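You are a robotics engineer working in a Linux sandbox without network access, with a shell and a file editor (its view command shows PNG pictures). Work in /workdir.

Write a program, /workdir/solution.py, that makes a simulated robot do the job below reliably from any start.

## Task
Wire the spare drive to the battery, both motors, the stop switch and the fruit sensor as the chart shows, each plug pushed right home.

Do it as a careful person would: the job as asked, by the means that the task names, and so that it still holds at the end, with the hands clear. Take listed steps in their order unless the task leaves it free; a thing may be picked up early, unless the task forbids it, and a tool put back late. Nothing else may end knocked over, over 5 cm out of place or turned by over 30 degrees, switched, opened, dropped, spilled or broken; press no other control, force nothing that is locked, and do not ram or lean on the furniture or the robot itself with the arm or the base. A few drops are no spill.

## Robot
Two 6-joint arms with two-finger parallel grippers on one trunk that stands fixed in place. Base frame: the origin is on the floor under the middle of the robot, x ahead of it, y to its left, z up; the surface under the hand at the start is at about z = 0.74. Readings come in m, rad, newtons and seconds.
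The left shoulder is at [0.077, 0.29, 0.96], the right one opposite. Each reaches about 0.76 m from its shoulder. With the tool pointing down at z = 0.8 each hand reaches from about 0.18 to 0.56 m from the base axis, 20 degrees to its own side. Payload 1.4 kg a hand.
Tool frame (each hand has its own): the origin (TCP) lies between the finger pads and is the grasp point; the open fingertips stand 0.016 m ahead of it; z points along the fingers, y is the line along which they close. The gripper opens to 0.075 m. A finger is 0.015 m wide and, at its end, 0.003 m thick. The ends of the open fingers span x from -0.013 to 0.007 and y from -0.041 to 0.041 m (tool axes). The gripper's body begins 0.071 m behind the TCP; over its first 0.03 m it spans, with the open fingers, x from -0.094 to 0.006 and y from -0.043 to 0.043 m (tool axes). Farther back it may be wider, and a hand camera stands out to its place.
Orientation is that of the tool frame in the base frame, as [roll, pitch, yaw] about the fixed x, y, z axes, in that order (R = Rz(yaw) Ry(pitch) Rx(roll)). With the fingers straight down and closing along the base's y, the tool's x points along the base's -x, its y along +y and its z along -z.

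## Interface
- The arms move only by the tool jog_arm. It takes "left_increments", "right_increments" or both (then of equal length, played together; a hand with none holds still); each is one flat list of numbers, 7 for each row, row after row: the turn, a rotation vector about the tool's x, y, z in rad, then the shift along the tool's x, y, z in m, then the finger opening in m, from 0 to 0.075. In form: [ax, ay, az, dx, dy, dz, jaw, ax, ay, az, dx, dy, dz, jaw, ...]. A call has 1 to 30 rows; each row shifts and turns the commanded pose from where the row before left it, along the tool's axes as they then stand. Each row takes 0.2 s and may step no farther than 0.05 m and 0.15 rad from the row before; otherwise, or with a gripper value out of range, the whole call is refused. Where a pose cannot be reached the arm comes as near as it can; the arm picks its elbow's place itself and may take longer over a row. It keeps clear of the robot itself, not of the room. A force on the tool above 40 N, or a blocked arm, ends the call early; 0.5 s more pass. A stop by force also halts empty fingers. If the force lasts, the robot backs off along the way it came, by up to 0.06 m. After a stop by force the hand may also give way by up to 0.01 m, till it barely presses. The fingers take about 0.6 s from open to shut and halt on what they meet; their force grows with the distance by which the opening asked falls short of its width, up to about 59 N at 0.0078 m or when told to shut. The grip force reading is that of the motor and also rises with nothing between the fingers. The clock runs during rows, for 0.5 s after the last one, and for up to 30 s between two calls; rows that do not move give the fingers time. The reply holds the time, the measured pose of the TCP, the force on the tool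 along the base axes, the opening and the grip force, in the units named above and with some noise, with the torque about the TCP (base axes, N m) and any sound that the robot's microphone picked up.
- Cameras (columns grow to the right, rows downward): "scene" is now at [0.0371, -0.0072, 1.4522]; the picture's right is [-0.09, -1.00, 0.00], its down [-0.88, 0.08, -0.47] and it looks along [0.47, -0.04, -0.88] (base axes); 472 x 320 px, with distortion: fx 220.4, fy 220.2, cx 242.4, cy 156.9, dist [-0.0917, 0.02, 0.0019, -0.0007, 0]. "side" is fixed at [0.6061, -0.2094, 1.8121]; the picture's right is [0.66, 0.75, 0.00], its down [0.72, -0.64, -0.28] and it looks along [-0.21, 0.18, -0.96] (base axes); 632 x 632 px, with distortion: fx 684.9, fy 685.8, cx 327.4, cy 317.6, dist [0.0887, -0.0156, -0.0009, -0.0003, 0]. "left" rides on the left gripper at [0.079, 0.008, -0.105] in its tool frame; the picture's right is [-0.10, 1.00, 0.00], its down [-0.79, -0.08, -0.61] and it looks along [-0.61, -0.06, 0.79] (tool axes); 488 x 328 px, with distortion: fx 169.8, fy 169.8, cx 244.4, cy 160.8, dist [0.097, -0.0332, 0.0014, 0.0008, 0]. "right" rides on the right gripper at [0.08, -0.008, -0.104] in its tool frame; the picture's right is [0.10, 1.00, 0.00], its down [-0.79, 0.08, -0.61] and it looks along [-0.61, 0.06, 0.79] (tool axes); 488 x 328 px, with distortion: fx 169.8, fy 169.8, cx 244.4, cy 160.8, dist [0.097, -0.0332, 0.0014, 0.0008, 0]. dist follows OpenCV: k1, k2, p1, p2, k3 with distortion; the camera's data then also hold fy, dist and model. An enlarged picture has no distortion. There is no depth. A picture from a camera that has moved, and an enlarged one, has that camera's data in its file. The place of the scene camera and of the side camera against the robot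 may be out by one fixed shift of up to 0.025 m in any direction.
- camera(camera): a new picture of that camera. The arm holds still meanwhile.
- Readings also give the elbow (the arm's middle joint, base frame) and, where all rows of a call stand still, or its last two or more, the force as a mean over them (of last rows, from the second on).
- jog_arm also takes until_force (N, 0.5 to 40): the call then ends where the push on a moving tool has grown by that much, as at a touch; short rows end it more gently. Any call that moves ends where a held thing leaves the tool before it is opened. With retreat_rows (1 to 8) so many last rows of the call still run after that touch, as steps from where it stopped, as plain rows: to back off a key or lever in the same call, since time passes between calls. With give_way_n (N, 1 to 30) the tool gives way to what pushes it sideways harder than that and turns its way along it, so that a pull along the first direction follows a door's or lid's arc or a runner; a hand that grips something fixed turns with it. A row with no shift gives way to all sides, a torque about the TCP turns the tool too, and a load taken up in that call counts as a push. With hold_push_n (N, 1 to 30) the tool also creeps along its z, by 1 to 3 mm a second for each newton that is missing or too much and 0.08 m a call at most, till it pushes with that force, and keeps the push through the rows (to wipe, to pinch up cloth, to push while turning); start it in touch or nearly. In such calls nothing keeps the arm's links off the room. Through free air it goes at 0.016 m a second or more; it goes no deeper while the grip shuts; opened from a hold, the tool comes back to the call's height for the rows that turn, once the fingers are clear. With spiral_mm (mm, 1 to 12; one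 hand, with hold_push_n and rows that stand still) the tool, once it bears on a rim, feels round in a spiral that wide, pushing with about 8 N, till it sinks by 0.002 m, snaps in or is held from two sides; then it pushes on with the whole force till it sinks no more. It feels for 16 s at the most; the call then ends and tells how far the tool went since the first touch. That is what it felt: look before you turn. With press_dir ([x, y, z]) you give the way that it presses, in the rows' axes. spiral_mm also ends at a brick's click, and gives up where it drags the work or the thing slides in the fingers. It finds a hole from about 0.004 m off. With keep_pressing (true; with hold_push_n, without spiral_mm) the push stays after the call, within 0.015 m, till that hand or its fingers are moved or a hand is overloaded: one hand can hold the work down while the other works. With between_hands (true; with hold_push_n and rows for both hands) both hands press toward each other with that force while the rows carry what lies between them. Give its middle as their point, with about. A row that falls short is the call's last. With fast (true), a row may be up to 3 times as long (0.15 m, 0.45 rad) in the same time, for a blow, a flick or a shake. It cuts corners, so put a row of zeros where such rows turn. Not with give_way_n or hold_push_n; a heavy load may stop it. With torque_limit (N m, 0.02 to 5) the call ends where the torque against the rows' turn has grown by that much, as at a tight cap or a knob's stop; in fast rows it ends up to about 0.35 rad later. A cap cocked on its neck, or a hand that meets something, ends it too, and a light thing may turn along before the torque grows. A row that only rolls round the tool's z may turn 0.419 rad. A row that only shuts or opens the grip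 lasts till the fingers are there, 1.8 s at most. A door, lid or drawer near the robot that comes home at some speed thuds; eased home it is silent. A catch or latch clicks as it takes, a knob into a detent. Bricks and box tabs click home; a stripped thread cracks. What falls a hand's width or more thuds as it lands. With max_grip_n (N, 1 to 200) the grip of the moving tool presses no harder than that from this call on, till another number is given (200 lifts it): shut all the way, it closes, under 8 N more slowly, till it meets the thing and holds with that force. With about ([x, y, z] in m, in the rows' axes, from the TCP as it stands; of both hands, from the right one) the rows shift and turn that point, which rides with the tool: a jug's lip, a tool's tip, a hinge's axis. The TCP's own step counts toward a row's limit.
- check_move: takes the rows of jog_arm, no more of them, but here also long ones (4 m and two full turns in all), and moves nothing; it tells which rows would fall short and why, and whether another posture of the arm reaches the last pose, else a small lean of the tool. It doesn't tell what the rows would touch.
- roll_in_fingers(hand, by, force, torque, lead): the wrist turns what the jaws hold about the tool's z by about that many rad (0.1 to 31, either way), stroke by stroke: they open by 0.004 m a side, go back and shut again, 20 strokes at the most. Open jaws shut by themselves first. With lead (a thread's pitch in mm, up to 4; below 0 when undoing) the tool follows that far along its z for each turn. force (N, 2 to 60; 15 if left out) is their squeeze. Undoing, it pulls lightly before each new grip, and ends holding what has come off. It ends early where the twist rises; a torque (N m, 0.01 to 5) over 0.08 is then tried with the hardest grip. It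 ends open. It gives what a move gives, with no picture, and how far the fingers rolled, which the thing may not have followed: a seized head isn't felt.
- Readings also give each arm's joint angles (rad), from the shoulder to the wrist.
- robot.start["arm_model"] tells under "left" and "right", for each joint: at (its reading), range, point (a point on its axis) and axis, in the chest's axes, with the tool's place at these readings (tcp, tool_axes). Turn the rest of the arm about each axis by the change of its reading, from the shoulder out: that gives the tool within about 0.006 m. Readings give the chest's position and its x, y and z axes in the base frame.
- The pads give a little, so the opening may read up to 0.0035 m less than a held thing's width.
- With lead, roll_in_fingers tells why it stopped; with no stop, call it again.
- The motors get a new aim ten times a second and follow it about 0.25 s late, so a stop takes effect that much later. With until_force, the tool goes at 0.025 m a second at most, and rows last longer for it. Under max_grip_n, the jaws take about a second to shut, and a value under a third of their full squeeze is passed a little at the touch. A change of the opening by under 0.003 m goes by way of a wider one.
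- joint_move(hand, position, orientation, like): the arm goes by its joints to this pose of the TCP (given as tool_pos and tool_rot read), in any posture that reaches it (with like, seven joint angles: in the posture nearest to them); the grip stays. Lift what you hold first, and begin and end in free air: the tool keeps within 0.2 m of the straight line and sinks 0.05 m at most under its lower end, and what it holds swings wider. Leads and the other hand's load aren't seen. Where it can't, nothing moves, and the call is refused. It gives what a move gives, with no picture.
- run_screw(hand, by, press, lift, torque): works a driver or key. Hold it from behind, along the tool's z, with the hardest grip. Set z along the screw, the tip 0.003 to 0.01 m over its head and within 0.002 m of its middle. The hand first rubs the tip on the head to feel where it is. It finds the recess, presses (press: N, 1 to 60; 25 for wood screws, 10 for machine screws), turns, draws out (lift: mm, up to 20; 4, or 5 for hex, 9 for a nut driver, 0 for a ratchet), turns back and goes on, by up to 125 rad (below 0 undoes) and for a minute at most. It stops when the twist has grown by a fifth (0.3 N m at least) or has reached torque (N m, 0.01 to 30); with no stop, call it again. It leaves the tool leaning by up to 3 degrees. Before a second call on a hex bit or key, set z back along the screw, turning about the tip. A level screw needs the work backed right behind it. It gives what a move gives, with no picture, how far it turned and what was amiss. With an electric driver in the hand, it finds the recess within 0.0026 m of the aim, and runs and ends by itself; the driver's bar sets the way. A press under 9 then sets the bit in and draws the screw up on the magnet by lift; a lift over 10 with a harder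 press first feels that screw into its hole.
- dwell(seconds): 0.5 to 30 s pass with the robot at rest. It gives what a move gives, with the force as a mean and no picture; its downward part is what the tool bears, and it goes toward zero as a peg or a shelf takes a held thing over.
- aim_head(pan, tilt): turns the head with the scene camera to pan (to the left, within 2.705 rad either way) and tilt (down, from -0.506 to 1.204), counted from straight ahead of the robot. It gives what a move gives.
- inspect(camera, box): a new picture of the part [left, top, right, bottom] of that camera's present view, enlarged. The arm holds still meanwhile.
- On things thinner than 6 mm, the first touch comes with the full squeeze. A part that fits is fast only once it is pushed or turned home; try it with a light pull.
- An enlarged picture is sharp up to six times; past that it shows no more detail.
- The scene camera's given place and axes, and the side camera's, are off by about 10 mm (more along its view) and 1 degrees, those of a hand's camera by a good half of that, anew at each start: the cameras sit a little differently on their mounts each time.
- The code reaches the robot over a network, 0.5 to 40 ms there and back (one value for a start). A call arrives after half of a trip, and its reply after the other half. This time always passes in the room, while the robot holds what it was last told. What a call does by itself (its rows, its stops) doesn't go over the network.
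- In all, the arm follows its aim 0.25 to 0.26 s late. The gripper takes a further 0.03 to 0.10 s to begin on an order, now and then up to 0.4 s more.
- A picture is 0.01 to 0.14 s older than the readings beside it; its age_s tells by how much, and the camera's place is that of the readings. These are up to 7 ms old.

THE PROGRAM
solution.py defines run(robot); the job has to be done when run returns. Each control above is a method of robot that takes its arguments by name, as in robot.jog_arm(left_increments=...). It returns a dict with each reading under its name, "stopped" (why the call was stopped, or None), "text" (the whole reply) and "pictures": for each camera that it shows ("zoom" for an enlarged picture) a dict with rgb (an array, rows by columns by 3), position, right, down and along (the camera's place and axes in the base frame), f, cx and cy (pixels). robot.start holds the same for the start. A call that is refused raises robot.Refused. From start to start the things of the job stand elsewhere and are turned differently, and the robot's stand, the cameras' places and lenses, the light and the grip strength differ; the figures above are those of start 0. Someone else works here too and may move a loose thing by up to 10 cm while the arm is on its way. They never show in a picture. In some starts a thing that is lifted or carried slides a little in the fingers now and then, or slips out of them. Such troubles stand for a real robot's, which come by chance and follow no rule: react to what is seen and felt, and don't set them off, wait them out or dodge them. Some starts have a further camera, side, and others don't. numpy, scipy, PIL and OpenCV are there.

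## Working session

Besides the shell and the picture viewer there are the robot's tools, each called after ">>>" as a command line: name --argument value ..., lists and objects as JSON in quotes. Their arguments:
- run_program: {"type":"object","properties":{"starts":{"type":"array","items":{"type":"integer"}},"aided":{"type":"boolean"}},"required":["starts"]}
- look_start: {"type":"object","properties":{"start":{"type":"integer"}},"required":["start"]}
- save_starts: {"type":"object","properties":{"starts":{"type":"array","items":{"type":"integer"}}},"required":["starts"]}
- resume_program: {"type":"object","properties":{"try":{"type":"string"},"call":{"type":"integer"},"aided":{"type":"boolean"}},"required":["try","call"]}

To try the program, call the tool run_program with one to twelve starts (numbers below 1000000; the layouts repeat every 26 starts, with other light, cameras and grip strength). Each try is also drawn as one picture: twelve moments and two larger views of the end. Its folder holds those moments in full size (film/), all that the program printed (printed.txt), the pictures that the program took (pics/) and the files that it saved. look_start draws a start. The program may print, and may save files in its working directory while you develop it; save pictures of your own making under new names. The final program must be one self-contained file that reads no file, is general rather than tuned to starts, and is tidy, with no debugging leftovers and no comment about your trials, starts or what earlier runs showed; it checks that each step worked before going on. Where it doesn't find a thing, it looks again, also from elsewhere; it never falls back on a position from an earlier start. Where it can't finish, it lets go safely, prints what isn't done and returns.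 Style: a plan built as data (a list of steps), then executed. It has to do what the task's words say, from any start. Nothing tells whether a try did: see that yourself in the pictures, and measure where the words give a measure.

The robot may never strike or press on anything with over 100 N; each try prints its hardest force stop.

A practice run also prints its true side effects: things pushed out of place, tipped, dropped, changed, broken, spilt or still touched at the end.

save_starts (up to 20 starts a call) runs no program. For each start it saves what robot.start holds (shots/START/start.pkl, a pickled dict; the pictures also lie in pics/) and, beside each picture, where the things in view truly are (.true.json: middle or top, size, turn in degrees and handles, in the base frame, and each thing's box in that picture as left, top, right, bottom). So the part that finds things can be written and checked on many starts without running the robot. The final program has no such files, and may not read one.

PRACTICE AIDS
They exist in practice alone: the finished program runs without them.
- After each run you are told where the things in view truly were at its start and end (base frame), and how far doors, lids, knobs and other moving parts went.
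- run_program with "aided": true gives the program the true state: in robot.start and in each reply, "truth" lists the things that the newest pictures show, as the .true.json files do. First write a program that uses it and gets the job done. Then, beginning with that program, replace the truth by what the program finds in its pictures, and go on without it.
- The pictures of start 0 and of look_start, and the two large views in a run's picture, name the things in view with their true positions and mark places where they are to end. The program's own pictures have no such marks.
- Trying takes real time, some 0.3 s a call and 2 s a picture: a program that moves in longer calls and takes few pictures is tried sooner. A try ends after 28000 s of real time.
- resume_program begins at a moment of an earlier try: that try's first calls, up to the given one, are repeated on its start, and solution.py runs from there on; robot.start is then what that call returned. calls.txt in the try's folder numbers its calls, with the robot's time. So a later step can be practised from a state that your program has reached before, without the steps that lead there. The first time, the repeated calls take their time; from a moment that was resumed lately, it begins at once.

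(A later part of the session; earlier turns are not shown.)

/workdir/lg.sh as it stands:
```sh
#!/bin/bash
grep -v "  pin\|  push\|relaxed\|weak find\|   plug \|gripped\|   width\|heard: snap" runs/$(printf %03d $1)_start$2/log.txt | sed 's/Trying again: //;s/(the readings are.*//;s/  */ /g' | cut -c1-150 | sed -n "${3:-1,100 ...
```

```bash
cd /workdir && cat t30.py; sed -n 56,88p runs/036_start4177/log.txt | cut -c1-260; ./lg.sh 36 4171 | grep -B3 -A5 stopped
```

```text
import sys
from dev import *
run,s=int(sys.argv[1]),sys.argv[2]
L=pickle.load(open('runs/%03d_start%s/log.pkl'%(run,s),'rb'))
P=[e for e in L if e['k']=='plays'][0]['plays']
st=[e for e in L if e['k']=='start'][0]['start']
ch={x:Chain(st,x) for x in('left','right')}
for n in map(int,sys.argv[3:]):
  print('--',n)
  for p in P:
    if n-int(1)<=p[0]<=n:
        _,call,side,mot,lead,cmds,k=p[:7];c=ch[side]
        if len(p)<8: continue
        end=np.array(p[-1][0])[JOINTS]
        last=cmds[-1] if len(cmds) else mot+lead
        print(p[0],call,side,len(cmds),'from',mot.round(2),'lead',lead.round(3),'\n    cmd',last.round(2),'err',(last-end).round(3),'F',p[-1][1],'w',p[-1][3],'tool',c.tool(end)[:3,3].round(3),p[-1][4],k)
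55    TEXT heard: snap
56    relaxed [-3.  -0.9  2.6]
57 survey t=254 cpu=19 [-0.2, -0.1, -0.8]  7 
58 MOVE call 235 insert left blue [  -7   -7   61 -131  385    8] cov [14] grasp 3.9 -> X motor [  90 -100  260] None
59    plug [   2.2   -0.3   62.1 -132.7  387.9    6.6] tool z 88.4
60    plug [   1.2   -0.2   62.1 -132.7  386.1    8.3] tool z 52.4
61    plug [   1.    -0.1   62.1 -132.8  386.1    8.7] tool z 40.1
62    TEXT stopped in row 3 (left hand): the force on the tool passed its limit at 40 N (the readings are from after the stop); the commanded pose is now the measured one
63 PRINT Setback with the blue lead: stopped in row 3 (left hand): the force on the tool passed its limit at 40 N (the readings are from after the stop); the commanded pose is now the measured one.
64     weak find 47 blue 0.00 0.00 False
65     weak find 48 blue -0.00 0.00 False
66 survey t=276 cpu=20 [-0.2, -0.1, -0.7] {'X motor'} 7 
67 MOVE call 256 insert left blue [  -6   -7   60 -131  384    8] cov [14] grasp 4.7 -> X motor [  90 -100  260] None
68    plug [  10.     3.5   64.3 -133.6  389.3    5.9] tool z 87.7
69    plug [   1.2   -0.2   61.8 -133.   386.5    8.4] tool z 51.0
70    plug [   1.3    0.1   62.  -133.8  386.6    8.6] tool z 38.5
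71    TEXT stopped in row 3 (left hand): the force on the tool passed its limit at 40 N (the readings are from after the stop); the commanded pose is now the measured one
72 PRINT Setback with the blue lead: stopped in row 3 (left hand): the force on the tool passed its limit at 40 N (the readings are from after the stop); the commanded pose is now the measured one.
73     weak find 57 blue 0.00 0.00 False
74     weak find 58 blue -0.00 0.00 False
75 survey t=297 cpu=22 [-0.2, -0.1, -0.7] {'X motor'} 7 
76 MOVE call 276 lay_down left blue [  -6   -7   61 -131  385    8] cov [14] grasp 7.7 -> None [ 90 -90 220] None
77    plug [   3.2    0.2   62.5 -133.3  387.     5.4] tool z 87.2
78    plug [   1.2   -0.7   61.8 -133.   386.3    6.9] tool z 52.8
79     weak find 65 blue 0.94 0.68 True
80    plug [   8.1    2.9   64.  -133.2  387.6    6.6] tool z 37.3
81    width 0.015
82    gripped 0.015 [-130.8  382.6   24. ]
83     weak find 67 blue 0.00 0.00 False
84     weak find 68 blue -0.00 0.00 False
85 survey t=330 cpu=24 [-0.1, -0.0, -0.7] {'X motor'} 7 
86 MOVE call 304 insert left blue [ -6  -7  40 -94 230   8] cov [] grasp 1.5 -> X motor [  75 -150  220] None
87    plug [  0.6  -1.3  41.4 -92.1 232.7   5.7] tool z 86.7
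87 aloft F [-2.4 1.3 -3.5]
98 survey t=403 cpu=29 [0.1, 0.4, 0.3, 1.1, -0.5] 5 
99 MOVE call 344 lay_down right yellow [ -9 -4 -70 -139 -347 8] cov [] grasp 4.9 -> None [ -75 -150 -240] None
103 TEXT stopped in row 3 (right hand): the force on the tool passed its limit at 40 N 
104 PRINT Setback with the yellow lead: stopped in row 3 (right hand): the force on the tool passed its limit at 40 N 
105 survey t=427 cpu=32 [0.1, 0.4, 0.3, 1.1, -0.5] 5 
106 MOVE call 366 lay_down right yellow [ -9 -4 -70 -139 -347 8] cov [] grasp 7.2 -> None [ -75 -150 -240] None
112 survey t=456 cpu=34 [0.0, 0.4, 0.3, 1.1, -0.5] 5 
113 MOVE call 390 insert right yellow [ -9 -9 -60 -154 -239 8] cov [] grasp 0.0 -> Y motor [ -60 -130 -160] None
129 survey t=502 cpu=37 [0.0, 0.4, 0.3, -0.7, 1.1, -0.5] 4 
```

```bash
cd /workdir && sed -n 1,420p final_v2.py
```

```text
"""Wires the packer drive to the battery, both motors, the stop switch and the fruit sensor.

Places are given in the bench frame: its origin is on the table under the drive's middle port,
x points into the fronts of the units, y to the left along their row and z up. A pose is a 4 x 4
matrix. A plug's frame has its origin in the middle of its body and x along its pin.
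"""
from collections import namedtuple
from contextlib import suppress
from itertools import product, takewhile

import cv2
import numpy as np
from scipy.optimize import least_squares
from scipy.sparse import coo_matrix
from scipy.sparse.csgraph import dijkstra
from scipy.spatial.distance import cdist
from scipy.spatial.transform import Rotation
from scipy.special import softmax

# ---------------------------------------------------------------- the job and its parts

# The wiring chart: for each lead, the port of the drive and the unit.
CHART = {
    "red": ("POWER port", "battery"),
    "blue": ("X port", "X motor"),
    "yellow": ("Y port", "Y motor"),
    "white": ("STOP port", "stop switch"),
    "green": ("SENSOR port", "fruit sensor"),
}
LEAD_COLOURS = list(CHART)
COLOUR_AT = {name: colour for colour, names in CHART.items() for name in names}

# The units, screwed down in one row. `top` is the box of what stands on a unit: x, half width, z.
Unit = namedtuple("Unit", "y width height depth rgb top")
BATTERY = Unit(0.320, 0.110, 0.078, 0.070, (75, 75, 82), (0.000, 0.055, 0.094))
X_MOTOR = Unit(0.198, 0.070, 0.074, 0.069, (150, 143, 130), (0.005, 0.029, 0.122))
DRIVE = Unit(0.000, 0.2595, 0.079, 0.072, (42, 40, 46), (0.030, 0.125, 0.092))
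Y_MOTOR = X_MOTOR._replace(y=-0.198)
STOP = Unit(-0.295, 0.062, 0.074, 0.060, (200, 155, 20), (0.008, 0.022, 0.102))
SENSOR = Unit(-0.385, 0.056, 0.074, 0.050, (35, 75, 140), (0.015, 0.010, 0.114))
UNITS = [BATTERY, X_MOTOR, DRIVE, Y_MOTOR, STOP, SENSOR]
UNIT_ROUNDING = 0.0035
TABLE_RGB = (190, 172, 140)
TABLE_Z = 0.74
TABLE_FRONT, TABLE_HALF_WIDTH = -0.255, 0.588
CABLE_LENGTH = 0.42
LEAD_LENGTH = 0.47  # from the middle of one plug to that of the other

Socket = namedtuple("Socket", "unit place")
SOCKETS = {name: Socket(unit, np.array([0.0, unit.y + y, 0.040])) for name, unit, y in [
    ("battery", BATTERY, 0), ("X motor", X_MOTOR, 0), ("POWER port", DRIVE, 0.10),
    ("X port", DRIVE, 0.05), ("Y port", DRIVE, 0), ("STOP port", DRIVE, -0.05),
    ("SENSOR port", DRIVE, -0.10), ("Y motor", Y_MOTOR, 0), ("stop switch", STOP, 0),
    ("fruit sensor", SENSOR, 0)]}
HOLE_RADIUS, RIM_RADIUS = 0.0033, 0.0039


class Setback(Exception):
    """A step went wrong, so that the table has to be looked at anew."""


# ---------------------------------------------------------------- geometry

inv = np.linalg.inv
norm = np.linalg.norm


def pose(rotation=np.eye(3), place=(0, 0, 0)):
    result = np.eye(4)
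    result[:3, :3], result[:3, 3] = rotation, place
    return result


def turn(x=0.0, y=0.0, z=0.0):
    return pose(Rotation.from_rotvec([x, y, z]).as_matrix())


def shift(x=0.0, y=0.0, z=0.0):
    return pose(place=(x, y, z))


def nudge(six):
    """The pose for a rotation vector followed by a shift."""
    return pose(Rotation.from_rotvec(six[:3]).as_matrix(), six[3:6])


def gap(first, second):
    """What leads from one pose to another, in the axes of the first: the inverse of nudge."""
    step = inv(first) @ second
    return np.r_[Rotation.from_matrix(step[:3, :3]).as_rotvec(), step[:3, 3]]


def apply(frame, points):
    return np.asarray(points) @ frame[:3, :3].T + frame[:3, 3]


def corners(middle, half_size):
    return middle + np.array(list(product((-1, 1), repeat=3))) * half_size


def unit_length(vectors):
    return vectors / norm(vectors, axis=-1, keepdims=True)


def spread(radians, metres):
    return np.r_[np.broadcast_to(radians, 3), np.broadcast_to(metres, 3)]


def fit_pose(start, misfit, prior, doubt, outlier):
    """The pose near `start` with the least misfit; `prior` is trusted within `doubt`."""
    def residuals(six):
        trial = start @ nudge(six)
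        errors = misfit(trial)
        softened = outlier * np.sign(errors) * np.sqrt(np.log1p((errors / outlier) ** 2))
        return np.r_[softened, gap(prior, trial) / doubt]

    found = least_squares(residuals, np.zeros(6), x_scale=spread(1.0, 0.1), max_nfev=25)
    return start @ nudge(found.x)


def minimise(costs_of, count):
    """The six numbers, each of about size 1, with the least cost, by ever narrower trials."""
    random = np.random.default_rng(0)
    trials = random.standard_normal((4 * count, 6))
    for _ in range(8):
        best = trials[np.argsort(costs_of(trials))[:35]]
        middle = best[:10].mean(axis=0)
        trials = random.multivariate_normal(middle, 1.3 * np.cov(best.T), count)
    return middle


# ---------------------------------------------------------------- pictures

def sample(image, pixels):
    """The image at an array of pixel places with two or more leading axes."""
    grid = pixels.astype(np.float32).reshape(len(pixels), -1, 2)
    values = cv2.remap(image, grid, None, cv2.INTER_LINEAR, borderMode=cv2.BORDER_REPLICATE)
    return values.reshape(pixels.shape[:-1] + image.shape[2:])


def peak_offset(before, at, after):
    """Where between its neighbours a sampled peak truly lies."""
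    return np.clip(0.5 * (before - after) / np.minimum(before - 2 * at + after, -1e-9), -1, 1)


class Sightings(namedtuple("Sightings", "points normals offsets weights")):
    """Points of a thing, each seen `offset` along `normal` in a picture of focal length 1."""

    def misfit(self, to_camera):
        points = apply(to_camera, self.points)
        along = (points[:, :2] / points[:, 2:] * self.normals).sum(axis=1)
        return (along - self.offsets) * self.weights


class View:
    """An enlarged picture, which is free of distortion. `blind` marks what the gripper hides."""

    def __init__(self, picture):
        self.rgb = picture["rgb"].astype(np.float32)
        self.f = picture["f"]
        self.centre = np.array([picture["cx"], picture["cy"]])
        axes = np.column_stack([picture["right"], picture["down"], picture["along"]])
        self.told_pose = pose(Rotation.from_matrix(axes).as_matrix(), picture["position"])
        self.blind = np.zeros(self.rgb.shape[:2], np.uint8)

    def pixels(self, points):
        """Projects points given in the camera's frame."""
        return points[..., :2] / np.maximum(points[..., 2:], 1e-3) * self.f + self.centre

    def rays(self, pixels):
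        flat = (np.asarray(pixels, float) - self.centre) / self.f
        return np.concatenate([flat, np.ones_like(flat[..., :1])], axis=-1)

    def shows(self, pixels, margin=2):
        size = np.array(self.rgb.shape[1::-1]) - 1
        within = ((pixels > margin) & (pixels < size - margin)).all(axis=-1)
        column, row = np.moveaxis(np.clip(pixels, 0, size).astype(int), -1, 0)
        return within & (self.blind[row, column] == 0)

    def mask_out(self, points, margin):
        """Marks the outline of these camera-frame points as hidden; `margin` is an angle."""
        points = np.column_stack([points[:, :2], np.maximum(points[:, 2], 0.01)])
        outline = cv2.convexHull(np.clip(self.pixels(points), -8000, 8000).astype(np.int32))
        cv2.fillConvexPoly(self.blind, outline, 1)
        cv2.polylines(self.blind, [outline], True, 1, int(2 * margin * self.f) + 1)

    def edges(self, pixels, normals, reach):
        """How far along each normal the strongest edge near each pixel lies, and its strength."""
        steps = np.arange(-reach - 1, reach + 1.01, 0.5)
        across = steps[None, :, None, None] * normals[:, None, None]
        along = np.arange(-2, 3)[None, None, :, None] * (normals[:, ::-1] * [1, -1])[:, None, None]
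        profile = sample(self.rgb, pixels[:, None, None] + across + along).mean(axis=2)
        profile /= profile.mean(axis=(1, 2), keepdims=True) + 30
        slope, steps = norm(profile[:, 2:] - profile[:, :-2], axis=-1), steps[1:-1]
        best = np.argmax(slope * np.exp(-0.5 * (steps / reach) ** 2), axis=1)
        best = np.clip(best, 1, len(steps) - 2)
        around = [slope[np.arange(len(best)), best + k] for k in (-1, 0, 1)]
        return steps[best] + 0.5 * peak_offset(*around), around[1]

    def sight_edges(self, to_camera, points, tangents, reach):
        """Measures a thing's edges near where they are expected; `reach` is an angle."""
        reach = max(2.0, reach * self.f)
        pixels = self.pixels(apply(to_camera, points))
        along = self.pixels(apply(to_camera, points + 1e-4 * tangents)) - pixels
        keep = self.shows(pixels, reach + 4)
        if not keep.any():
            return Sightings(np.zeros((0, 3)), np.zeros((0, 2)), np.zeros(0), np.zeros(0))
        normals = unit_length(along[keep])[:, ::-1] * [1, -1]
        distances, strengths = self.edges(pixels[keep], normals, reach)
        offsets = (self.rays(pixels[keep])[:, :2] * normals).sum(axis=1) + distances / self.f
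        return Sightings(points[keep], normals, offsets, (strengths > 0.05) * self.f / 0.8)


class Camera:
    def __init__(self, robot, name):
        self.robot, self.name = robot, name
        picture = robot.start["pictures"][name]
        self.size = np.array(picture["rgb"].shape[1::-1])
        self.lens = np.array([[picture["f"], 0, picture["cx"]],
                              [0, picture.get("fy", picture["f"]), picture["cy"]], [0, 0, 1]])
        self.distortion = np.array(picture.get("dist", np.zeros(5)), float)

    def look(self, points=None):
        """A picture enlarged on these points of the camera's frame, or of the whole view."""
        low, high = np.zeros(2), self.size
        if points is not None:
            flat = np.clip(points[:, :2] / np.maximum(points[:, 2:], 1e-3), -1.5, 1.5)
            pixels = cv2.projectPoints(np.c_[flat, np.ones(len(flat))], np.zeros(3), np.zeros(3),
                                       self.lens, self.distortion)[0][:, 0]
            size = self.size * np.clip((np.ptp(pixels, axis=0) / self.size).max(), 1 / 6, 1)
            middle = (pixels.min(axis=0) + pixels.max(axis=0)) / 2
            low = np.clip(middle - size / 2, 0, self.size - size)
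            high = np.minimum(low + size, self.size)
        reply = self.robot.inspect(camera=self.name, box=[float(v) for v in (*low, *high)])
        return View(reply["pictures"]["zoom"])


# ---------------------------------------------------------------- finding the row of units

def unit_boxes():
    """Low and high corners of the units, followed by those of what stands on them."""
    low = [(0, u.y - u.width / 2, 0) for u in UNITS]
    high = [(u.depth, u.y + u.width / 2, u.height) for u in UNITS]
    low += [(u.top[0], u.y - u.top[1], u.height) for u in UNITS]
    high += [(u.depth, u.y + u.top[1], u.top[2]) for u in UNITS]
    return np.array(low), np.array(high)


def colour_spots():
    """Points on the units' fronts and on the table round them, with their usual log colour."""
    spots = []
    for unit in UNITS:
        across = unit.y + np.linspace(-1, 1, int(unit.width / 0.009)) * (unit.width / 2 - 0.004)
        spots += [((0, y, z), unit.rgb) for y in across for z in (0.005, 0.016, 0.03, 0.05, 0.069)]
        spots += [((x, y, 0), TABLE_RGB) for y in across for x in (-0.006, -0.02)]
        spots += [((x, unit.y + side * (unit.width / 2 + 0.012), 0), TABLE_RGB)
                  for side in (-1, 1) for x in (-0.006, 0, 0.006)]
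    places, colours = zip(*spots)
    return np.array(places), np.log(np.array(colours) + 20.0)


def rounded_edges():
    """Points on the axes of the units' upright and lower edges, their two faces, and the unit."""
    edges = []
    for index in range(len(UNITS)):
        low, size = BOX_LOW[index], BOX_HIGH[index] - BOX_LOW[index]
        for axis, sides in product(range(3), product((0, 1), repeat=2)):
            others = [k for k in range(3) if k != axis]
            if axis != 2 and sides[1] == 1:
                continue
            faces = np.eye(3)[others] * (2 * np.array(sides)[:, None] - 1)
            for along in np.arange(0.006, size[axis] - 0.005, 0.005):
                place = low - UNIT_ROUNDING * faces.sum(axis=0)
                place[others] += size[others] * sides
                place[axis] += along
                edges.append((place, *faces, index))
    return [np.array(column) for column in zip(*edges)]


BOX_LOW, BOX_HIGH = unit_boxes()
SPOT_PLACES, SPOT_COLOURS = colour_spots()
EDGE_PLACES, EDGE_FACE_A, EDGE_FACE_B, EDGE_UNIT = rounded_edges()


def match_colours(view, camera, doubt):
    """Rough camera pose: the one within `doubt` (bench axes) at which the row's colours fit."""
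    image = cv2.GaussianBlur(np.log(view.rgb + 20), (0, 0), 1.5)
    eye = camera[:3, 3]

    def costs_of(trials):
        turns = Rotation.from_rotvec(trials[:, :3] * doubt[:3]).as_matrix() @ camera[:3, :3]
        pixels = view.pixels((SPOT_PLACES - eye - (trials[:, 3:] * doubt[3:])[:, None]) @ turns)
        seen = view.shows(pixels)
        count = seen.sum(axis=1)
        errors = (sample(image, pixels) - SPOT_COLOURS) * seen[..., None]
        errors -= errors.sum(axis=1, keepdims=True) / np.maximum(count, 1)[:, None, None]
        costs = (np.minimum(norm(errors, axis=-1), 0.8) * seen).sum(axis=1)
        return (costs + 0.8 * 20) / (count + 20) + 0.002 * (trials ** 2).sum(axis=1)

    six = minimise(costs_of, 1000) * doubt
    return pose(turn(*six[:3])[:3, :3] @ camera[:3, :3], eye + six[3:])


def find_socket(view, camera, name, reach):
    """The ray (camera frame) to a socket's rim, sought within `reach` of its place, or None."""
    unit, place = SOCKETS[name]
    cell = 0.0002
    half, small = int((0.0055 + reach) / cell), int(0.0055 / cell)
    steps = np.arange(-half, half + 1) * cell
    front = place + np.stack(np.broadcast_arrays(0, steps[None], steps[:, None]), axis=-1)
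    pixels = view.pixels(apply(inv(camera), front))
    if not view.shows(pixels[half, half], margin=0.004 * view.f / norm(place - camera[:3, 3])):
        return None
    radius = np.hypot(*np.meshgrid(*[np.arange(-small, small + 1) * cell] * 2))
    pattern = np.select([radius < HOLE_RADIUS, radius < RIM_RADIUS], [45, 150], np.mean(unit.rgb))
    blur = 0.7 / norm(pixels[[half, half + 1], [half + 1, half]] - pixels[half, half], axis=1)
    pattern = cv2.GaussianBlur(pattern.astype(np.float32), (0, 0), blur[0], sigmaY=blur[1])
    scores = cv2.matchTemplate(sample(view.rgb.mean(axis=2), pixels), pattern, cv2.TM_CCOEFF_NORMED)
    _, score, _, (column, row) = cv2.minMaxLoc(scores)
    if score < 0.6 or not 0 < min(column, row) <= max(column, row) < len(scores) - 1:
        return None
    y = column + peak_offset(*scores[row, column - 1:column + 2]) + small - half
    z = row + peak_offset(*scores[row - 1:row + 2, column]) + small - half
    found = apply(inv(camera), place + [0, y * cell, z * cell])
    return found / found[2]


def sight_sockets(view, camera, names, reach):
    rays = {name: find_socket(view, camera, name, reach) for name in names}
    rays = {name: ray for name, ray in rays.items() if ray is not None}
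    points = np.array([SOCKETS[name].place for name in rays for _ in "uv"]).reshape(-1, 3)
    offsets = np.array([ray[:2] for ray in rays.values()]).ravel()
    weights = np.full(len(offsets), view.f / 0.25)
    return Sightings(points, np.tile(np.eye(2), (len(rays), 1)), offsets, weights), set(rays)


def sight_outlines(view, camera, reach):
    """Measures those edges of the units that stand out against the table or the background."""
    eye = camera[:3, 3]
    sight = EDGE_PLACES - eye
    tangents = np.cross(EDGE_FACE_A, EDGE_FACE_B)
    outward = unit_length(np.cross(tangents, sight))
    outward *= np.sign((outward * (EDGE_FACE_A + EDGE_FACE_B)).sum(axis=1))[:, None]
    points = EDGE_PLACES + UNIT_ROUNDING * outward
    on_outline = (sight * EDGE_FACE_A).sum(axis=1) * (sight * EDGE_FACE_B).sum(axis=1) < 0
    ends = [(box[:, None] - eye) / (points - eye) for box in (BOX_LOW - 1e-3, BOX_HIGH + 1e-3)]
    crossed = np.minimum(*ends).max(axis=-1) < np.maximum(*ends).min(axis=-1)
    crossed[EDGE_UNIT, np.arange(len(points))] = False
    keep = on_outline & ~crossed.any(axis=0)
    return view.sight_edges(inv(camera), points[keep], tangents[keep], reach / norm(eye[[0, 2]]))


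def locate_camera(views, camera, prior, doubt, names, reaches):
    """Camera pose from the sockets `names` and the units' edges, and the sockets that fit it."""
    for socket_reach, edge_reach in reaches:
        parts = [sight_sockets(view, camera, names, socket_reach)[0] for view in views]
        if edge_reach:
            parts += [sight_outlines(view, camera, edge_reach) for view in views]
        seen = Sightings(*map(np.concatenate, zip(*parts)))
        camera = fit_pose(camera, lambda trial: seen.misfit(inv(trial)), prior, doubt,
                          outlier=socket_reach / 0.001)
    return camera, set().union(*[sight_sockets(view, camera, names, 0.001)[1] for view in views])


WIDE_SEARCH = [(0.010, 0), (0.006, 0.004), (0.003, 0.0025), (0.002, 0.0015)]
NEAR_SEARCH = [(0.005, 0), (0.003, 0.002), (0.002, 0.0015)]


# ---------------------------------------------------------------- finding plugs

PLUG_HALF = np.array([0.015, 0.008, 0.008])
PLUG_ROUNDING = 0.0028
PIN_TIP = 0.025
BOOT_RINGS = [(-0.015, 0.005), (-0.025, 0.003)]  # the black cone behind the body: x, radius

# How things look, matt and with a sheen, where the table looks like TABLE_RGB.
PALETTE = {
    "red": [(200, 35, 30), (218, 79, 70)],
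    "blue": [(30, 85, 195), (74, 118, 209)],
    "yellow": [(240, 190, 15), (255, 220, 72)],
    "white": [(256, 255, 252)],
    "green": [(25, 145, 65), (75, 171, 97)],
    "black": [(60, 58, 58)],
    "table": [TABLE_RGB],
}


class Colours:
    """Tells the colours of the palette apart in one camera, whose tint is read off the table."""

    def __init__(self, view, camera):
        spots = np.stack(np.meshgrid(np.arange(-0.22, -0.03, 0.004), np.arange(-0.4, 0.4, 0.004),
                                     [0.0]), axis=-1)[:, :, 0]
        pixels = view.pixels(apply(inv(camera), spots))
        self.tint = np.median(sample(view.rgb, pixels)[view.shows(pixels)], axis=0) / TABLE_RGB
        cube = self.features(np.array(list(product(range(2, 256, 4), repeat=3)), np.float32))
        distances = []
        for name, looks in PALETTE.items():
            darkest, brightest = 0.4 if name == "white" else 0.3, 1.15 if name == "table" else 1.25
            shades = np.geomspace(darkest, brightest, 9)[:, None, None]
            looks = self.features(np.minimum(shades * looks * self.tint, 255).reshape(-1, 3))
            distances.append(cdist(cube, looks, "sqeuclidean").min(axis=1))
        self.shares = dict(zip(PALETTE, softmax(-np.array(distances, np.float32) / 0.01, axis=0)))

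    @staticmethod
    def features(rgb):
        return np.log(rgb + 25) @ [[0.25, 0.71, 0.41], [0.25, -0.71, 0.41], [0.25, 0, -0.82]]

    def maps(self, rgb):
        """For each name in the palette, how surely each pixel has that colour."""
        cells = (cv2.GaussianBlur(rgb, (0, 0), 0.8) / 4).astype(int) @ [64 * 64, 64, 1]
        return {name: shares[cells] for name, shares in self.shares.items()}

    def outshines_table(self, rgb):
        """Tells a white cable from the grey fringes of the others."""
        return rgb.mean(axis=2) > min(1.1 * np.mean(self.tint * TABLE_RGB), 240)


def other_leads(maps, colour):
    return sum(maps[name] for name in LEAD_COLOURS if name != colour)
```

```bash
cd /workdir && sed -n 420,900p final_v2.py
```

```text
    return sum(maps[name] for name in LEAD_COLOURS if name != colour)


def outline(points, eye, rounding):
    """Points along the outline of the rounded hull of `points`, their tangents and normals."""
    sight = unit_length(points.mean(axis=0) - eye)
    plane = np.linalg.svd(sight[None])[2][1:]
    flat = (points - eye) @ plane.T / ((points - eye) @ sight)[:, None]
    hull = points[cv2.convexHull(flat.astype(np.float32), returnPoints=False).ravel()]
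    sides = np.roll(hull, -1, axis=0) - hull
    outward = unit_length(np.cross(sides, hull - eye))
    outward *= np.sign((outward * (hull - points.mean(axis=0))).sum(axis=1))[:, None]
    places, normals = [], []
    for first, side, normal, before in zip(hull, sides, outward, np.roll(outward, 1, axis=0)):
        count = int(norm(np.cross(side, sight)) / 0.001) + 1
        places += [first + side * (step + 0.5) / count for step in range(count)]
        normals += [normal] * count
        if rounding:
            places.append(first)
            normals.append(unit_length(normal + before))
    places = places + rounding * np.array(normals)
    return places, unit_length(np.cross(normals, places - eye)), np.array(normals)


def plug_outlines(eye):
    """What `eye` sees of the outlines of a plug's body and of its boot."""
    angles = np.linspace(0, 2 * np.pi, 20, endpoint=False)
    rings = np.array([(x, r * np.cos(a), r * np.sin(a)) for x, r in BOOT_RINGS for a in angles])
    body = outline(corners(np.zeros(3), PLUG_HALF - PLUG_ROUNDING), eye, PLUG_ROUNDING)
    boot = outline(rings, eye, 0)
    along = np.arange(-0.04, -0.0149, 0.001)
    radii = np.interp(along, *np.transpose(BOOT_RINGS[::-1])) + 0.0005
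    off_axis = np.cross(unit_length(body[0] - eye)[:, None], np.outer(along, [1, 0, 0]) - eye)
    clear = (norm(off_axis, axis=-1) > radii).all(axis=1)
    rays = boot[0] - eye
    at_back = eye + rays * (-PLUG_HALF[0] - eye[0]) / rays[:, :1]
    hidden = (eye[0] > -PLUG_HALF[0]) & (abs(at_back[:, 1:]) < PLUG_HALF[1:]).all(axis=1)
    in_sight = ~hidden & (boot[0][:, 0] > -0.023)
    return [part[clear] for part in body], [part[in_sight] for part in boot]


def search_plug(view, maps, colour, to_camera, doubt):
    """The pose within `doubt` at which a plug's shape covers its colour best, and how well.

    Other leads may lie over the plug, so their colours count half in the search.
    """
    (body, _, outward), (boot, _, off_boot) = plug_outlines(inv(to_camera)[:3, 3])

    def rate(trials, hidden):
        terms = [(body - 0.001 * outward, maps[colour] + hidden, 0.5),
                 (body * [0.7, 0.4, 0.4], maps[colour] + hidden, 0.2),
                 (body + 0.001 * outward, maps[colour], -0.5),
                 (boot - 0.001 * off_boot, maps["black"] + hidden, 0.3),
                 (boot + 0.001 * off_boot, maps["black"], -0.2)]
        turns = to_camera[:3, :3] @ Rotation.from_rotvec(trials[:, :3] * doubt[:3]).as_matrix()
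        places = apply(to_camera, trials[:, 3:] * doubt[3:])[:, None]
        return sum(weight * sample(image, view.pixels(points @ turns.transpose(0, 2, 1) + places))
                   .mean(axis=1) for points, image, weight in terms if len(points))

    hidden = other_leads(maps, colour) / 2
    best = minimise(lambda trials: 0.004 * (trials ** 2).sum(axis=1) - rate(trials, hidden), 400)
    return to_camera @ nudge(best * doubt), rate(best[None], 0)[0]


def fit_plug(view, to_camera, prior, doubt):
    """The plug's pose in the camera's frame from its edges, and the share of them that fit."""
    for reach in (0.0015, 0.001, 0.0006):
        points, tangents, _ = map(np.concatenate, zip(*plug_outlines(inv(to_camera)[:3, 3])))
        seen = view.sight_edges(to_camera, points, tangents, reach / norm(to_camera[:3, 3]))
        seen = seen._replace(weights=seen.weights / 2)
        to_camera = fit_pose(to_camera, seen.misfit, prior, doubt, outlier=reach / 0.0006)
    return to_camera, np.sum((abs(seen.misfit(to_camera)) < 1) & (seen.weights > 0)) / len(points)


def find_plug(view, colours, colour, guess, doubt):
    """The pose of a plug of this colour within `doubt` of `guess` (camera frame), or None.

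    A glaring top face looks like a tilt, so a search with the pitch held is made as well.
    """
    maps = colours.maps(view.rgb)
    finds = [search_plug(view, maps, colour, guess, doubt * [1, pitch, 1, 1, 1, 1])
             for pitch in (1, 0.15)]
    fits = [fit_plug(view, found, guess, doubt) for found, score in finds if score > 0.25]
    found, share = max(fits, key=lambda fit: fit[1], default=(None, 0))
    return found if share > 0.45 else None


# ---------------------------------------------------------------- moving an arm

JOINTS = [0, 1, 3, 4, 5, 6]
ELBOW, STRAIGHTEST_ELBOW = 2, 0.55
FRICTION = np.array([5, 19, 14, 15, 12, 10]) * 1e-3  # by how much each motor trails its command
SLACK = np.array([2.6, 0.5, 0, 0, 1.5, 0]) * 1e-3  # by how much each link trails its motor
SAG = np.array([0, 29, 21, 42, 0, 0]) * 1e-3  # by how much it gives for each m of the hand's lever
STIFFNESS = np.array([80, 80, 80, 10, 10, 10])  # N m for each rad that a motor is held back
ROW_TURN, ROW_SHIFT = 0.12, 0.04
JAW_OPEN = 0.075


def hand_pose(place, heading, lean):
    """The tool with its fingers down, then swung forward by `lean` and turned to `heading`."""
    return shift(*place) @ turn(z=heading) @ turn(y=np.pi - lean)


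def stages(first, last, radians, metres, least=1):
    """Evenly spaced poses that lead from one pose to another in steps no longer than given."""
    six = gap(first, last)
    count = max(least, int(max(norm(six[:3]) / radians, norm(six[3:]) / metres)) + 1)
    return [first @ nudge(six * (step + 1) / count) for step in range(count)]


def rows_through(poses):
    return [gap(*pair) for pair in zip(poses, poses[1:])]


class Chain:
    """The kinematics of one arm, in the base frame."""

    def __init__(self, start, side):
        model = start["arm_model"][side]
        chest = pose(np.transpose(start["chest axes"]), start["chest position"])
        self.rest = np.array(model["at"])[JOINTS]
        self.low, self.high = (np.array(model["range"])[JOINTS] + [0.03, -0.03]).T
        self.low[ELBOW] = STRAIGHTEST_ELBOW
        self.pivots = apply(chest, model["point"])[JOINTS]
        self.axes = unit_length(np.array(model["axis"])[JOINTS] @ chest[:3, :3].T)
        self.skews = np.array([np.cross(np.eye(3), axis) for axis in self.axes])
        axes = Rotation.from_matrix(np.transpose(model["tool_axes"])).as_matrix()
        self.rest_tool = chest @ pose(axes, model["tcp"])

    def links(self, angles):
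        """The tool's pose, and a point on each joint's axis with its direction."""
        change = (angles - self.rest)[:, None, None]
        turns = np.eye(3) + np.sin(change) * self.skews
        turns += (1 - np.cos(change)) * self.skews @ self.skews
        frame, pivots, axes = np.eye(4), [], []
        for rotation, pivot, axis in zip(turns, self.pivots, self.axes):
            pivots.append(frame[:3, :3] @ pivot + frame[:3, 3])
            axes.append(frame[:3, :3] @ axis)
            frame = frame @ pose(rotation, pivot - rotation @ pivot)
        return frame @ self.rest_tool, np.array(pivots), np.array(axes)

    def tool(self, angles):
        return self.links(angles)[0]

    def sag(self, angles):
        tool, pivots, axes = self.links(angles)
        return -SAG * np.cross(axes, apply(tool, [0, 0, -0.09]) - pivots)[:, 2]

    def solve(self, goal, angles, free=np.ones(6), turn_weight=0.3):
        """The angles that come nearest to `goal` by the `free` joints, and by how far they miss."""
        for _ in range(40):
            tool, pivots, axes = self.links(angles)
            twist = Rotation.from_matrix(goal[:3, :3] @ tool[:3, :3].T).as_rotvec()
            error = np.r_[goal[:3, 3] - tool[:3, 3], turn_weight * twist]
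            rates = np.vstack([np.cross(axes, tool[:3, 3] - pivots).T, turn_weight * axes.T]) * free
            rates *= np.where(error @ rates > 0, self.high - angles, angles - self.low) > 1e-6
            step = np.linalg.solve(rates.T @ rates + 1e-4 * np.eye(6), rates.T @ error)
            step /= max(1, 2 * abs(step).max())
            step = np.clip(angles + step, self.low, self.high) - angles
            angles = angles + step
            if abs(step).max() < 1e-4:
                break
        return angles, norm(error)


class Arm:
    """Moves one arm by its readings. `lead` is how far each motor's command is ahead of it."""

    def __init__(self, robot, side):
        self.robot, self.side = robot, side
        self.chain = Chain(robot.start, side)
        self.lead = np.zeros(6)
        self.jaw = JAW_OPEN
        self.take_in(robot.start)

    @property
    def angles(self):
        return self.motors - SLACK * np.clip(1.5 * self.lead / FRICTION, -1, 1)

    def read(self, name):
        return np.array(self.reply[f"{self.side}_{name}"])

    def take_in(self, reply):
        self.reply = reply
        rotation = Rotation.from_euler("xyz", self.read("tool_rot")).as_matrix()
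        self.told_tool = pose(rotation, self.read("tool_pos"))
        self.motors = self.chain.solve(self.told_tool, self.read("joint angles")[JOINTS])[0]

    def increments(self, rows):
        return {f"{self.side}_increments": [float(v) for row in rows for v in (*row, self.jaw)]}

    def play(self, commands, rest, pace=1, **options):
        """Leads the command through lists of joint angles, then rests for some rows."""
        commands = [self.motors + self.lead] + commands
        aims = [self.chain.tool(commands[0])]
        for command in commands[1:]:
            aims += stages(aims[-1], self.chain.tool(command), ROW_TURN, ROW_SHIFT, pace)
        rows = rows_through(aims) + [np.zeros(6)] * rest
        for at in range(0, len(rows), 30):
            try:
                self.take_in(self.robot.jog_arm(**self.increments(rows[at:at + 30]), **options))
            except self.robot.Refused as refusal:
                raise Setback(str(refusal)) from refusal
            if self.reply["stopped"] or "out of reach" in self.reply["text"]:
                self.lead = np.zeros(6)
                raise Setback(self.reply["stopped"] or f"the {self.side} arm falls short")
        self.lead = commands[-1] - self.motors

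    def follow(self, path, rest=2):
        """Goes through free air by these joint angles, each command ahead by the friction."""
        commands, ahead, start = [], self.motors + self.lead - self.angles, self.motors
        for before, angles in zip([self.angles] + path, path):
            way = np.sign(angles - before) * (abs(angles - before) > 0.001)
            ahead = np.where(way, way * (FRICTION + SLACK), ahead)
            commands.append(np.clip(angles + ahead, self.chain.low, self.chain.high))
        self.play(commands, rest)
        if abs(self.lead).max() > 0.2:
            self.lead = np.zeros(6)
            raise Setback(f"the {self.side} arm is held back")
        slid = way * (self.motors - start) > 0.003
        self.lead += 0.6 * slid * (way * FRICTION - self.lead)
        self.lead = np.clip(self.lead, -1.5 * FRICTION, 1.5 * FRICTION)

    def grip(self, opening):
        self.jaw = opening
        self.play([], rest=3)

    def twists(self, point, force, moment=np.zeros(3)):
        """How far the commands lead the motors while the arm exerts this force at this point."""
        tool, pivots, axes = self.chain.links(self.motors)
        return (np.cross(axes, apply(tool, point) - pivots) @ force + axes @ moment) / STIFFNESS

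    def press(self, angles, point, force, **options):
        """Draws toward these angles and adds a force, given like its point in the tool's frame.

        The joints are soft, so each is wound up by just its share of the load: that pushes
        without bending the wrist.
        """
        ahead = (FRICTION + SLACK) * np.clip((angles - self.angles) / 0.003, -1, 1)
        load = self.twists(point, self.told_tool[:3, :3] @ force)
        self.play([angles + ahead + load], **{"rest": 2, "pace": 3, **options})

    def relax(self):
        """Takes the load off the joints, going by the force that their motors feel."""
        for _ in range(4):
            wound = -self.twists(np.zeros(3), self.read("ft_force"), self.read("moment"))
            if (abs(wound) < FRICTION + 0.035).all():
                break
            self.lead = 0.9 * wound
            self.play([self.motors], rest=1, pace=2)
        self.lead = np.zeros(6)


# ---------------------------------------------------------------- a hand that sees where it is

FINGERTIP = np.array([0.007, 0.0015, 0.016])  # its corner next to the camera; y is from the pad
FINGER_OUTLINE = np.array([(0.007, 0, 0.016), (-0.005, 0, 0.016), (0.007, 0.003, 0.016),
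                           (0.008, 0.008, -0.01), (0.008, 0, -0.07), (-0.07, 0, -0.06),
                           (0.008, 0.032, -0.065), (-0.07, 0.032, -0.065)])
GRIPPER_BODY = corners(np.array([-0.041, 0, -0.09]), [0.049, 0.07, 0.03])

USUAL_BENCH = shift(0.53, 0, TABLE_Z)  # where in the base frame the search for the row begins
# What is unknown of a hand: its joints' zeros, the camera's mount, the bench's yaw and place.
MODEL_DOUBT = np.r_[[0.04] * 6, spread(0.006, [0.005, 0.005, 0.008]), 0.015, 0.02, 0.02, 0.004]

# Where a hand looks at the row from: x, y out from the robot's middle, z, heading, lean.
LOOKOUTS = [(-0.07, 0.25, 0.125, 0, 40), (-0.07, 0.05, 0.125, 0, 40), (-0.05, -0.1, 0.1, 0, 40),
            (-0.12, 0.0, 0.1, -80, 40), (-0.1, 0.1, 0.12, -20, 15), (-0.15, 0.2, 0.1, -45, 40),
            (-0.08, 0.2, 0.14, 0, 10), (-0.12, 0.3, 0.1, 30, 40), (-0.13, 0.25, 0.11, 0, 40)]
# In the base frame: where the left hand waits, and the way round the shoulder that leads there.
PARKING, GATE = np.array([0.15, 0.55, 1.0]), np.array([0.32, 0.42, 0.97])
ELBOW_RANGE = (0.8, 2.8)
CLEAR_OF_TRUNK = 0.19  # the least x of a hand's camera in the base frame
TRAVEL_HEIGHT = 0.15
HOIST_HEIGHT, HOIST_SPAN = 0.55, 0.55
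CLEAR_OF_ROW = -0.085  # behind this x a hand may turn any way


def on_fingers(points, width):
    """Points of one finger, with y counted from its pad, on both fingers in the tool's frame."""
    return [(points + [0, width / 2, 0]) * [1, side, 1] for side in (1, -1)]


def find_fingertips(views, mount):
    """The rays to the open fingertips, from pictures of them against various backgrounds."""
    brightest = np.max([view.rgb.mean(axis=2) for view in views], axis=0)
    steps, rays = np.arange(-0.018, 0.018, 0.0001), []
    for tip in apply(inv(mount), on_fingers(FINGERTIP, JAW_OPEN)):
        across = mount[1, :3]
        inward = unit_length(np.cross(tip, across))
        points = tip + steps[:, None, None] * inward + steps[None, :, None] * across
        patch = sample(brightest, views[0].pixels(points))
        level = (np.percentile(patch, 2) + np.percentile(patch[:len(steps) // 2], 50)) / 2
        count, labels = cv2.connectedComponents((patch < level).astype(np.uint8))
        finger = labels == np.argmax(np.bincount(labels[-1], minlength=count + 1)[1:]) + 1
        top = np.argmax(finger.sum(axis=1) > 10)
        widths = finger[top:top + 60].sum(axis=1)
        if top < 10 or len(widths) < 60 or not 40 < widths[-1] < 130:
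            return None
        found = points[top, np.nonzero(finger[top:top + 10])[1]].mean(axis=0)
        rays.append(found[:2] / found[2])
    return np.array(rays)


class Hand(Arm):
    """An arm in the bench frame, with a model that is fitted to what its camera sees of the row.

    `drift` is what the model misses at the place where the hand last took its bearings.
    """

    def __init__(self, robot, side):
        super().__init__(robot, side)
        self.sign = 1 if side == "left" else -1
        self.camera = Camera(robot, side)
        self.colours = None
        self.told_mount = inv(self.told_tool) @ View(robot.start["pictures"][side]).told_pose
        self.rough_bench, self.drift = USUAL_BENCH, np.eye(4)
        self.errors = np.zeros(len(MODEL_DOUBT))
        self.offsets, self.mount, self.bench = self.model(self.errors)
        self.fixes = []
        self.fingertips = None

    def model(self, errors):
        """The joints' offsets, the camera in the tool's frame and the bench in the base frame."""
        bench = self.rough_bench @ turn(z=errors[12]) @ shift(*errors[13:])
        return errors[:6], self.told_mount @ nudge(errors[6:12]), bench

    @property
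    def tool(self):
        angles = self.angles + self.chain.sag(self.angles) + self.offsets
        return inv(self.bench @ self.drift) @ self.chain.tool(angles)

    def solve(self, goal, angles, **options):
        bend = self.chain.sag(angles) + self.offsets
        angles, miss = self.chain.solve(self.bench @ self.drift @ goal, angles + bend, **options)
        return angles - bend, miss

    def refine_model(self):
        def residuals(errors):
            offsets, mount, bench = self.model(errors)
            parts = [errors / MODEL_DOUBT]
            parts += [gap(bench @ camera, self.chain.tool(angles + offsets) @ mount)
                      / spread(0.004, 0.001) for angles, camera in self.fixes]
            if self.fingertips is not None:
                tips = apply(inv(mount), on_fingers(FINGERTIP, JAW_OPEN))
                parts.append((tips[:, :2] / tips[:, 2:] - self.fingertips).ravel() / 0.001)
            return np.concatenate(parts)

        self.errors = least_squares(residuals, self.errors, x_scale=MODEL_DOUBT, loss="soft_l1",
                                    f_scale=2, max_nfev=15).x
        self.offsets, self.mount, self.bench = self.model(self.errors)

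    def look(self, points=None):
        """A picture enlarged on these points of the bench, with the gripper masked."""
        view = self.camera.look(None if points is None else
                                apply(inv(self.tool @ self.mount), points))
        for part in on_fingers(FINGER_OUTLINE, self.read("grip_width")) + [GRIPPER_BODY]:
            view.mask_out(apply(inv(self.mount), part), 0.02)
        return view

    def look_at_row(self):
        return [self.look(), self.look(corners((0, self.tool[1, 3], 0.035), [0, 0.08, 0.04]))]

    def take_bearings(self, views, sockets, doubt, reaches=NEAR_SEARCH):
        """Corrects the hand's pose by these views of the row; gives the sockets that fit it."""
        guess = self.tool @ self.mount
        camera, seen = locate_camera(views, guess, guess, doubt, sockets, reaches)
        self.drift = self.drift @ guess @ inv(camera)
        return seen

    def sight_plug(self, colour, guess, doubt):
        """The pose of the plug that lies within `doubt` of `guess`, or None."""
        camera = self.tool @ self.mount
        region = apply(inv(camera) @ guess, corners(0, [0.028, 0.012, 0.012] + 2 * doubt[3:]))
        view = self.camera.look(region)
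        found = find_plug(view, self.colours, colour, inv(camera) @ guess, doubt)
        return None if found is None else camera @ found

    def add_fix(self):
        """Refines the model by where the row is seen from the present pose."""
        views, guess = self.look_at_row(), self.tool @ self.mount
        doubt = spread(0.04, [0.015, 0.02, 0.01]) / (1 + min(len(self.fixes), 2))
        for search in (False, True)[len(self.fixes) < 2:]:
            camera = match_colours(views[0], guess, doubt) if search else guess
            camera, seen = locate_camera(views, camera, guess, doubt, SOCKETS, WIDE_SEARCH)
            if len(seen) >= 3:
                self.fixes.append((self.angles + self.chain.sag(self.angles), camera))
                self.refine_model()
                return

    def calibrate(self, bench):
        """Looks at the row from several poses and fits the model to what it sees."""
        self.rough_bench = self.bench = bench
        tips = apply(inv(self.told_mount), corners(FINGERTIP * [1, 0, 1], [0.02, 0.06, 0.005]))
        tip_views = []
        with suppress(Setback):
            self.move(self.waypoint(GATE))
        for count, (x, y, z, heading, lean) in enumerate(LOOKOUTS * 2, start=1):
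            place = (x, self.sign * y - bench[1, 3], z)
            lookout = hand_pose(place, *np.radians([self.sign * heading, lean]))
            if self.reaches(lookout):
                with suppress(Setback):
                    self.move(lookout, rest=3)
                self.add_fix()
                tip_views.append(self.camera.look(tips))
            if count >= len(LOOKOUTS) and len(self.fixes) >= 5:
                self.fingertips = find_fingertips(tip_views, self.told_mount)
                if self.fingertips is not None:
                    self.refine_model()
                    self.colours = Colours(self.look(), self.tool @ self.mount)
                    return
        raise Setback(f"the {self.side} hand's camera cannot make out the units")

    def stretch(self, place):
        """How far from the shoulder a place is, seen from above."""
        return norm(apply(self.bench, place)[:2] - self.chain.pivots[0, :2])

    def aloft(self, place):
        """The tool held level and outward, high over this place or as near as it gets in y."""
        shoulder = apply(inv(self.bench), self.chain.pivots[0])
        ahead = place[0] - shoulder[0]
        farthest = np.sqrt(HOIST_SPAN ** 2 - ahead ** 2)
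        aside = np.clip(place[1] - shoulder[1], -farthest, farthest)
        return hand_pose((place[0], shoulder[1] + aside, HOIST_HEIGHT), np.arctan2(aside, ahead),
                         np.pi / 2)

    def reaches(self, goal):
        """Whether the tool can take this pose, off the trunk and with travel in every joint."""
        if (self.bench @ goal @ self.mount)[0, 3] < CLEAR_OF_TRUNK:
            return False
        angles, miss = self.solve(goal, self.chain.rest)
        spare = np.minimum(angles - self.chain.low, self.chain.high - angles)
        bent = ELBOW_RANGE[0] < angles[ELBOW] < ELBOW_RANGE[1]
        return miss < 0.0005 and spare.min() > 0.03 and bent

    def move(self, *goals, rest=2):
        """Takes the tool along straight lines through these poses, turning it as best it can."""
        path = [self.angles]
        for first, last in zip((self.tool, *goals), goals):
            for stage in stages(first, last, 0.09, 0.03):
                path.append(self.solve(stage, path[-1], turn_weight=0.06)[0])
        self.follow(path[1:-1] + [self.solve(goals[-1], path[-1])[0]], rest)

    def settle(self, goal, within):
        """Homes in on a pose. The last steps use only the wrist, as the rest moves in jerks."""
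        self.move(goal)
        for free in [np.ones(6)] * 2 + [np.array([0, 0, 0, 1, 1, 0])] * 2:
            error = gap(self.tool, goal)
            if norm(error[3:]) < within and norm(error[:3]) < 0.03:
                break
            weight = 0.3 if free.all() else 0.02
            self.follow([self.solve(goal, self.angles, free=free, turn_weight=weight)[0]])

    def waypoint(self, place):
        """The tool's pose at a place of the base frame that is given for the left hand."""
        return inv(self.bench) @ hand_pose(place * [1, self.sign, 1], self.sign * 0.35, 0)

    def way_to(self, goal):
        """The poses that lead from the parking place over the table and down to this one."""
        return [self.waypoint(GATE), shift(z=max(0, TRAVEL_HEIGHT - goal[2, 3])) @ goal, goal]

    def gets_to(self, goal):
        """Whether the parked hand reaches this pose by a way that keeps off the robot's body."""
        if not self.reaches(goal):
            return False
        way = [self.chain.tool(self.solve(each, self.chain.rest)[0]) for each in self.way_to(goal)]
        reply = self.robot.check_move(**self.increments(rows_through([self.told_tool] + way)))
        return "body" not in reply["text"]

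    def park(self):
        """Rises clear of the table and goes to the side, out of the head camera's view."""
        self.drift = np.eye(4)
        self.jaw = JAW_OPEN
        for _ in range(4):
            x, y, z = self.tool[:3, 3]
            above = pose(self.tool[:3, :3], (min(x, CLEAR_OF_ROW), y, max(z, TRAVEL_HEIGHT)))
            with suppress(Setback):
                return self.move(above, self.waypoint(GATE), self.waypoint(PARKING))
        raise Setback(f"the {self.side} hand cannot get clear of the table")
```

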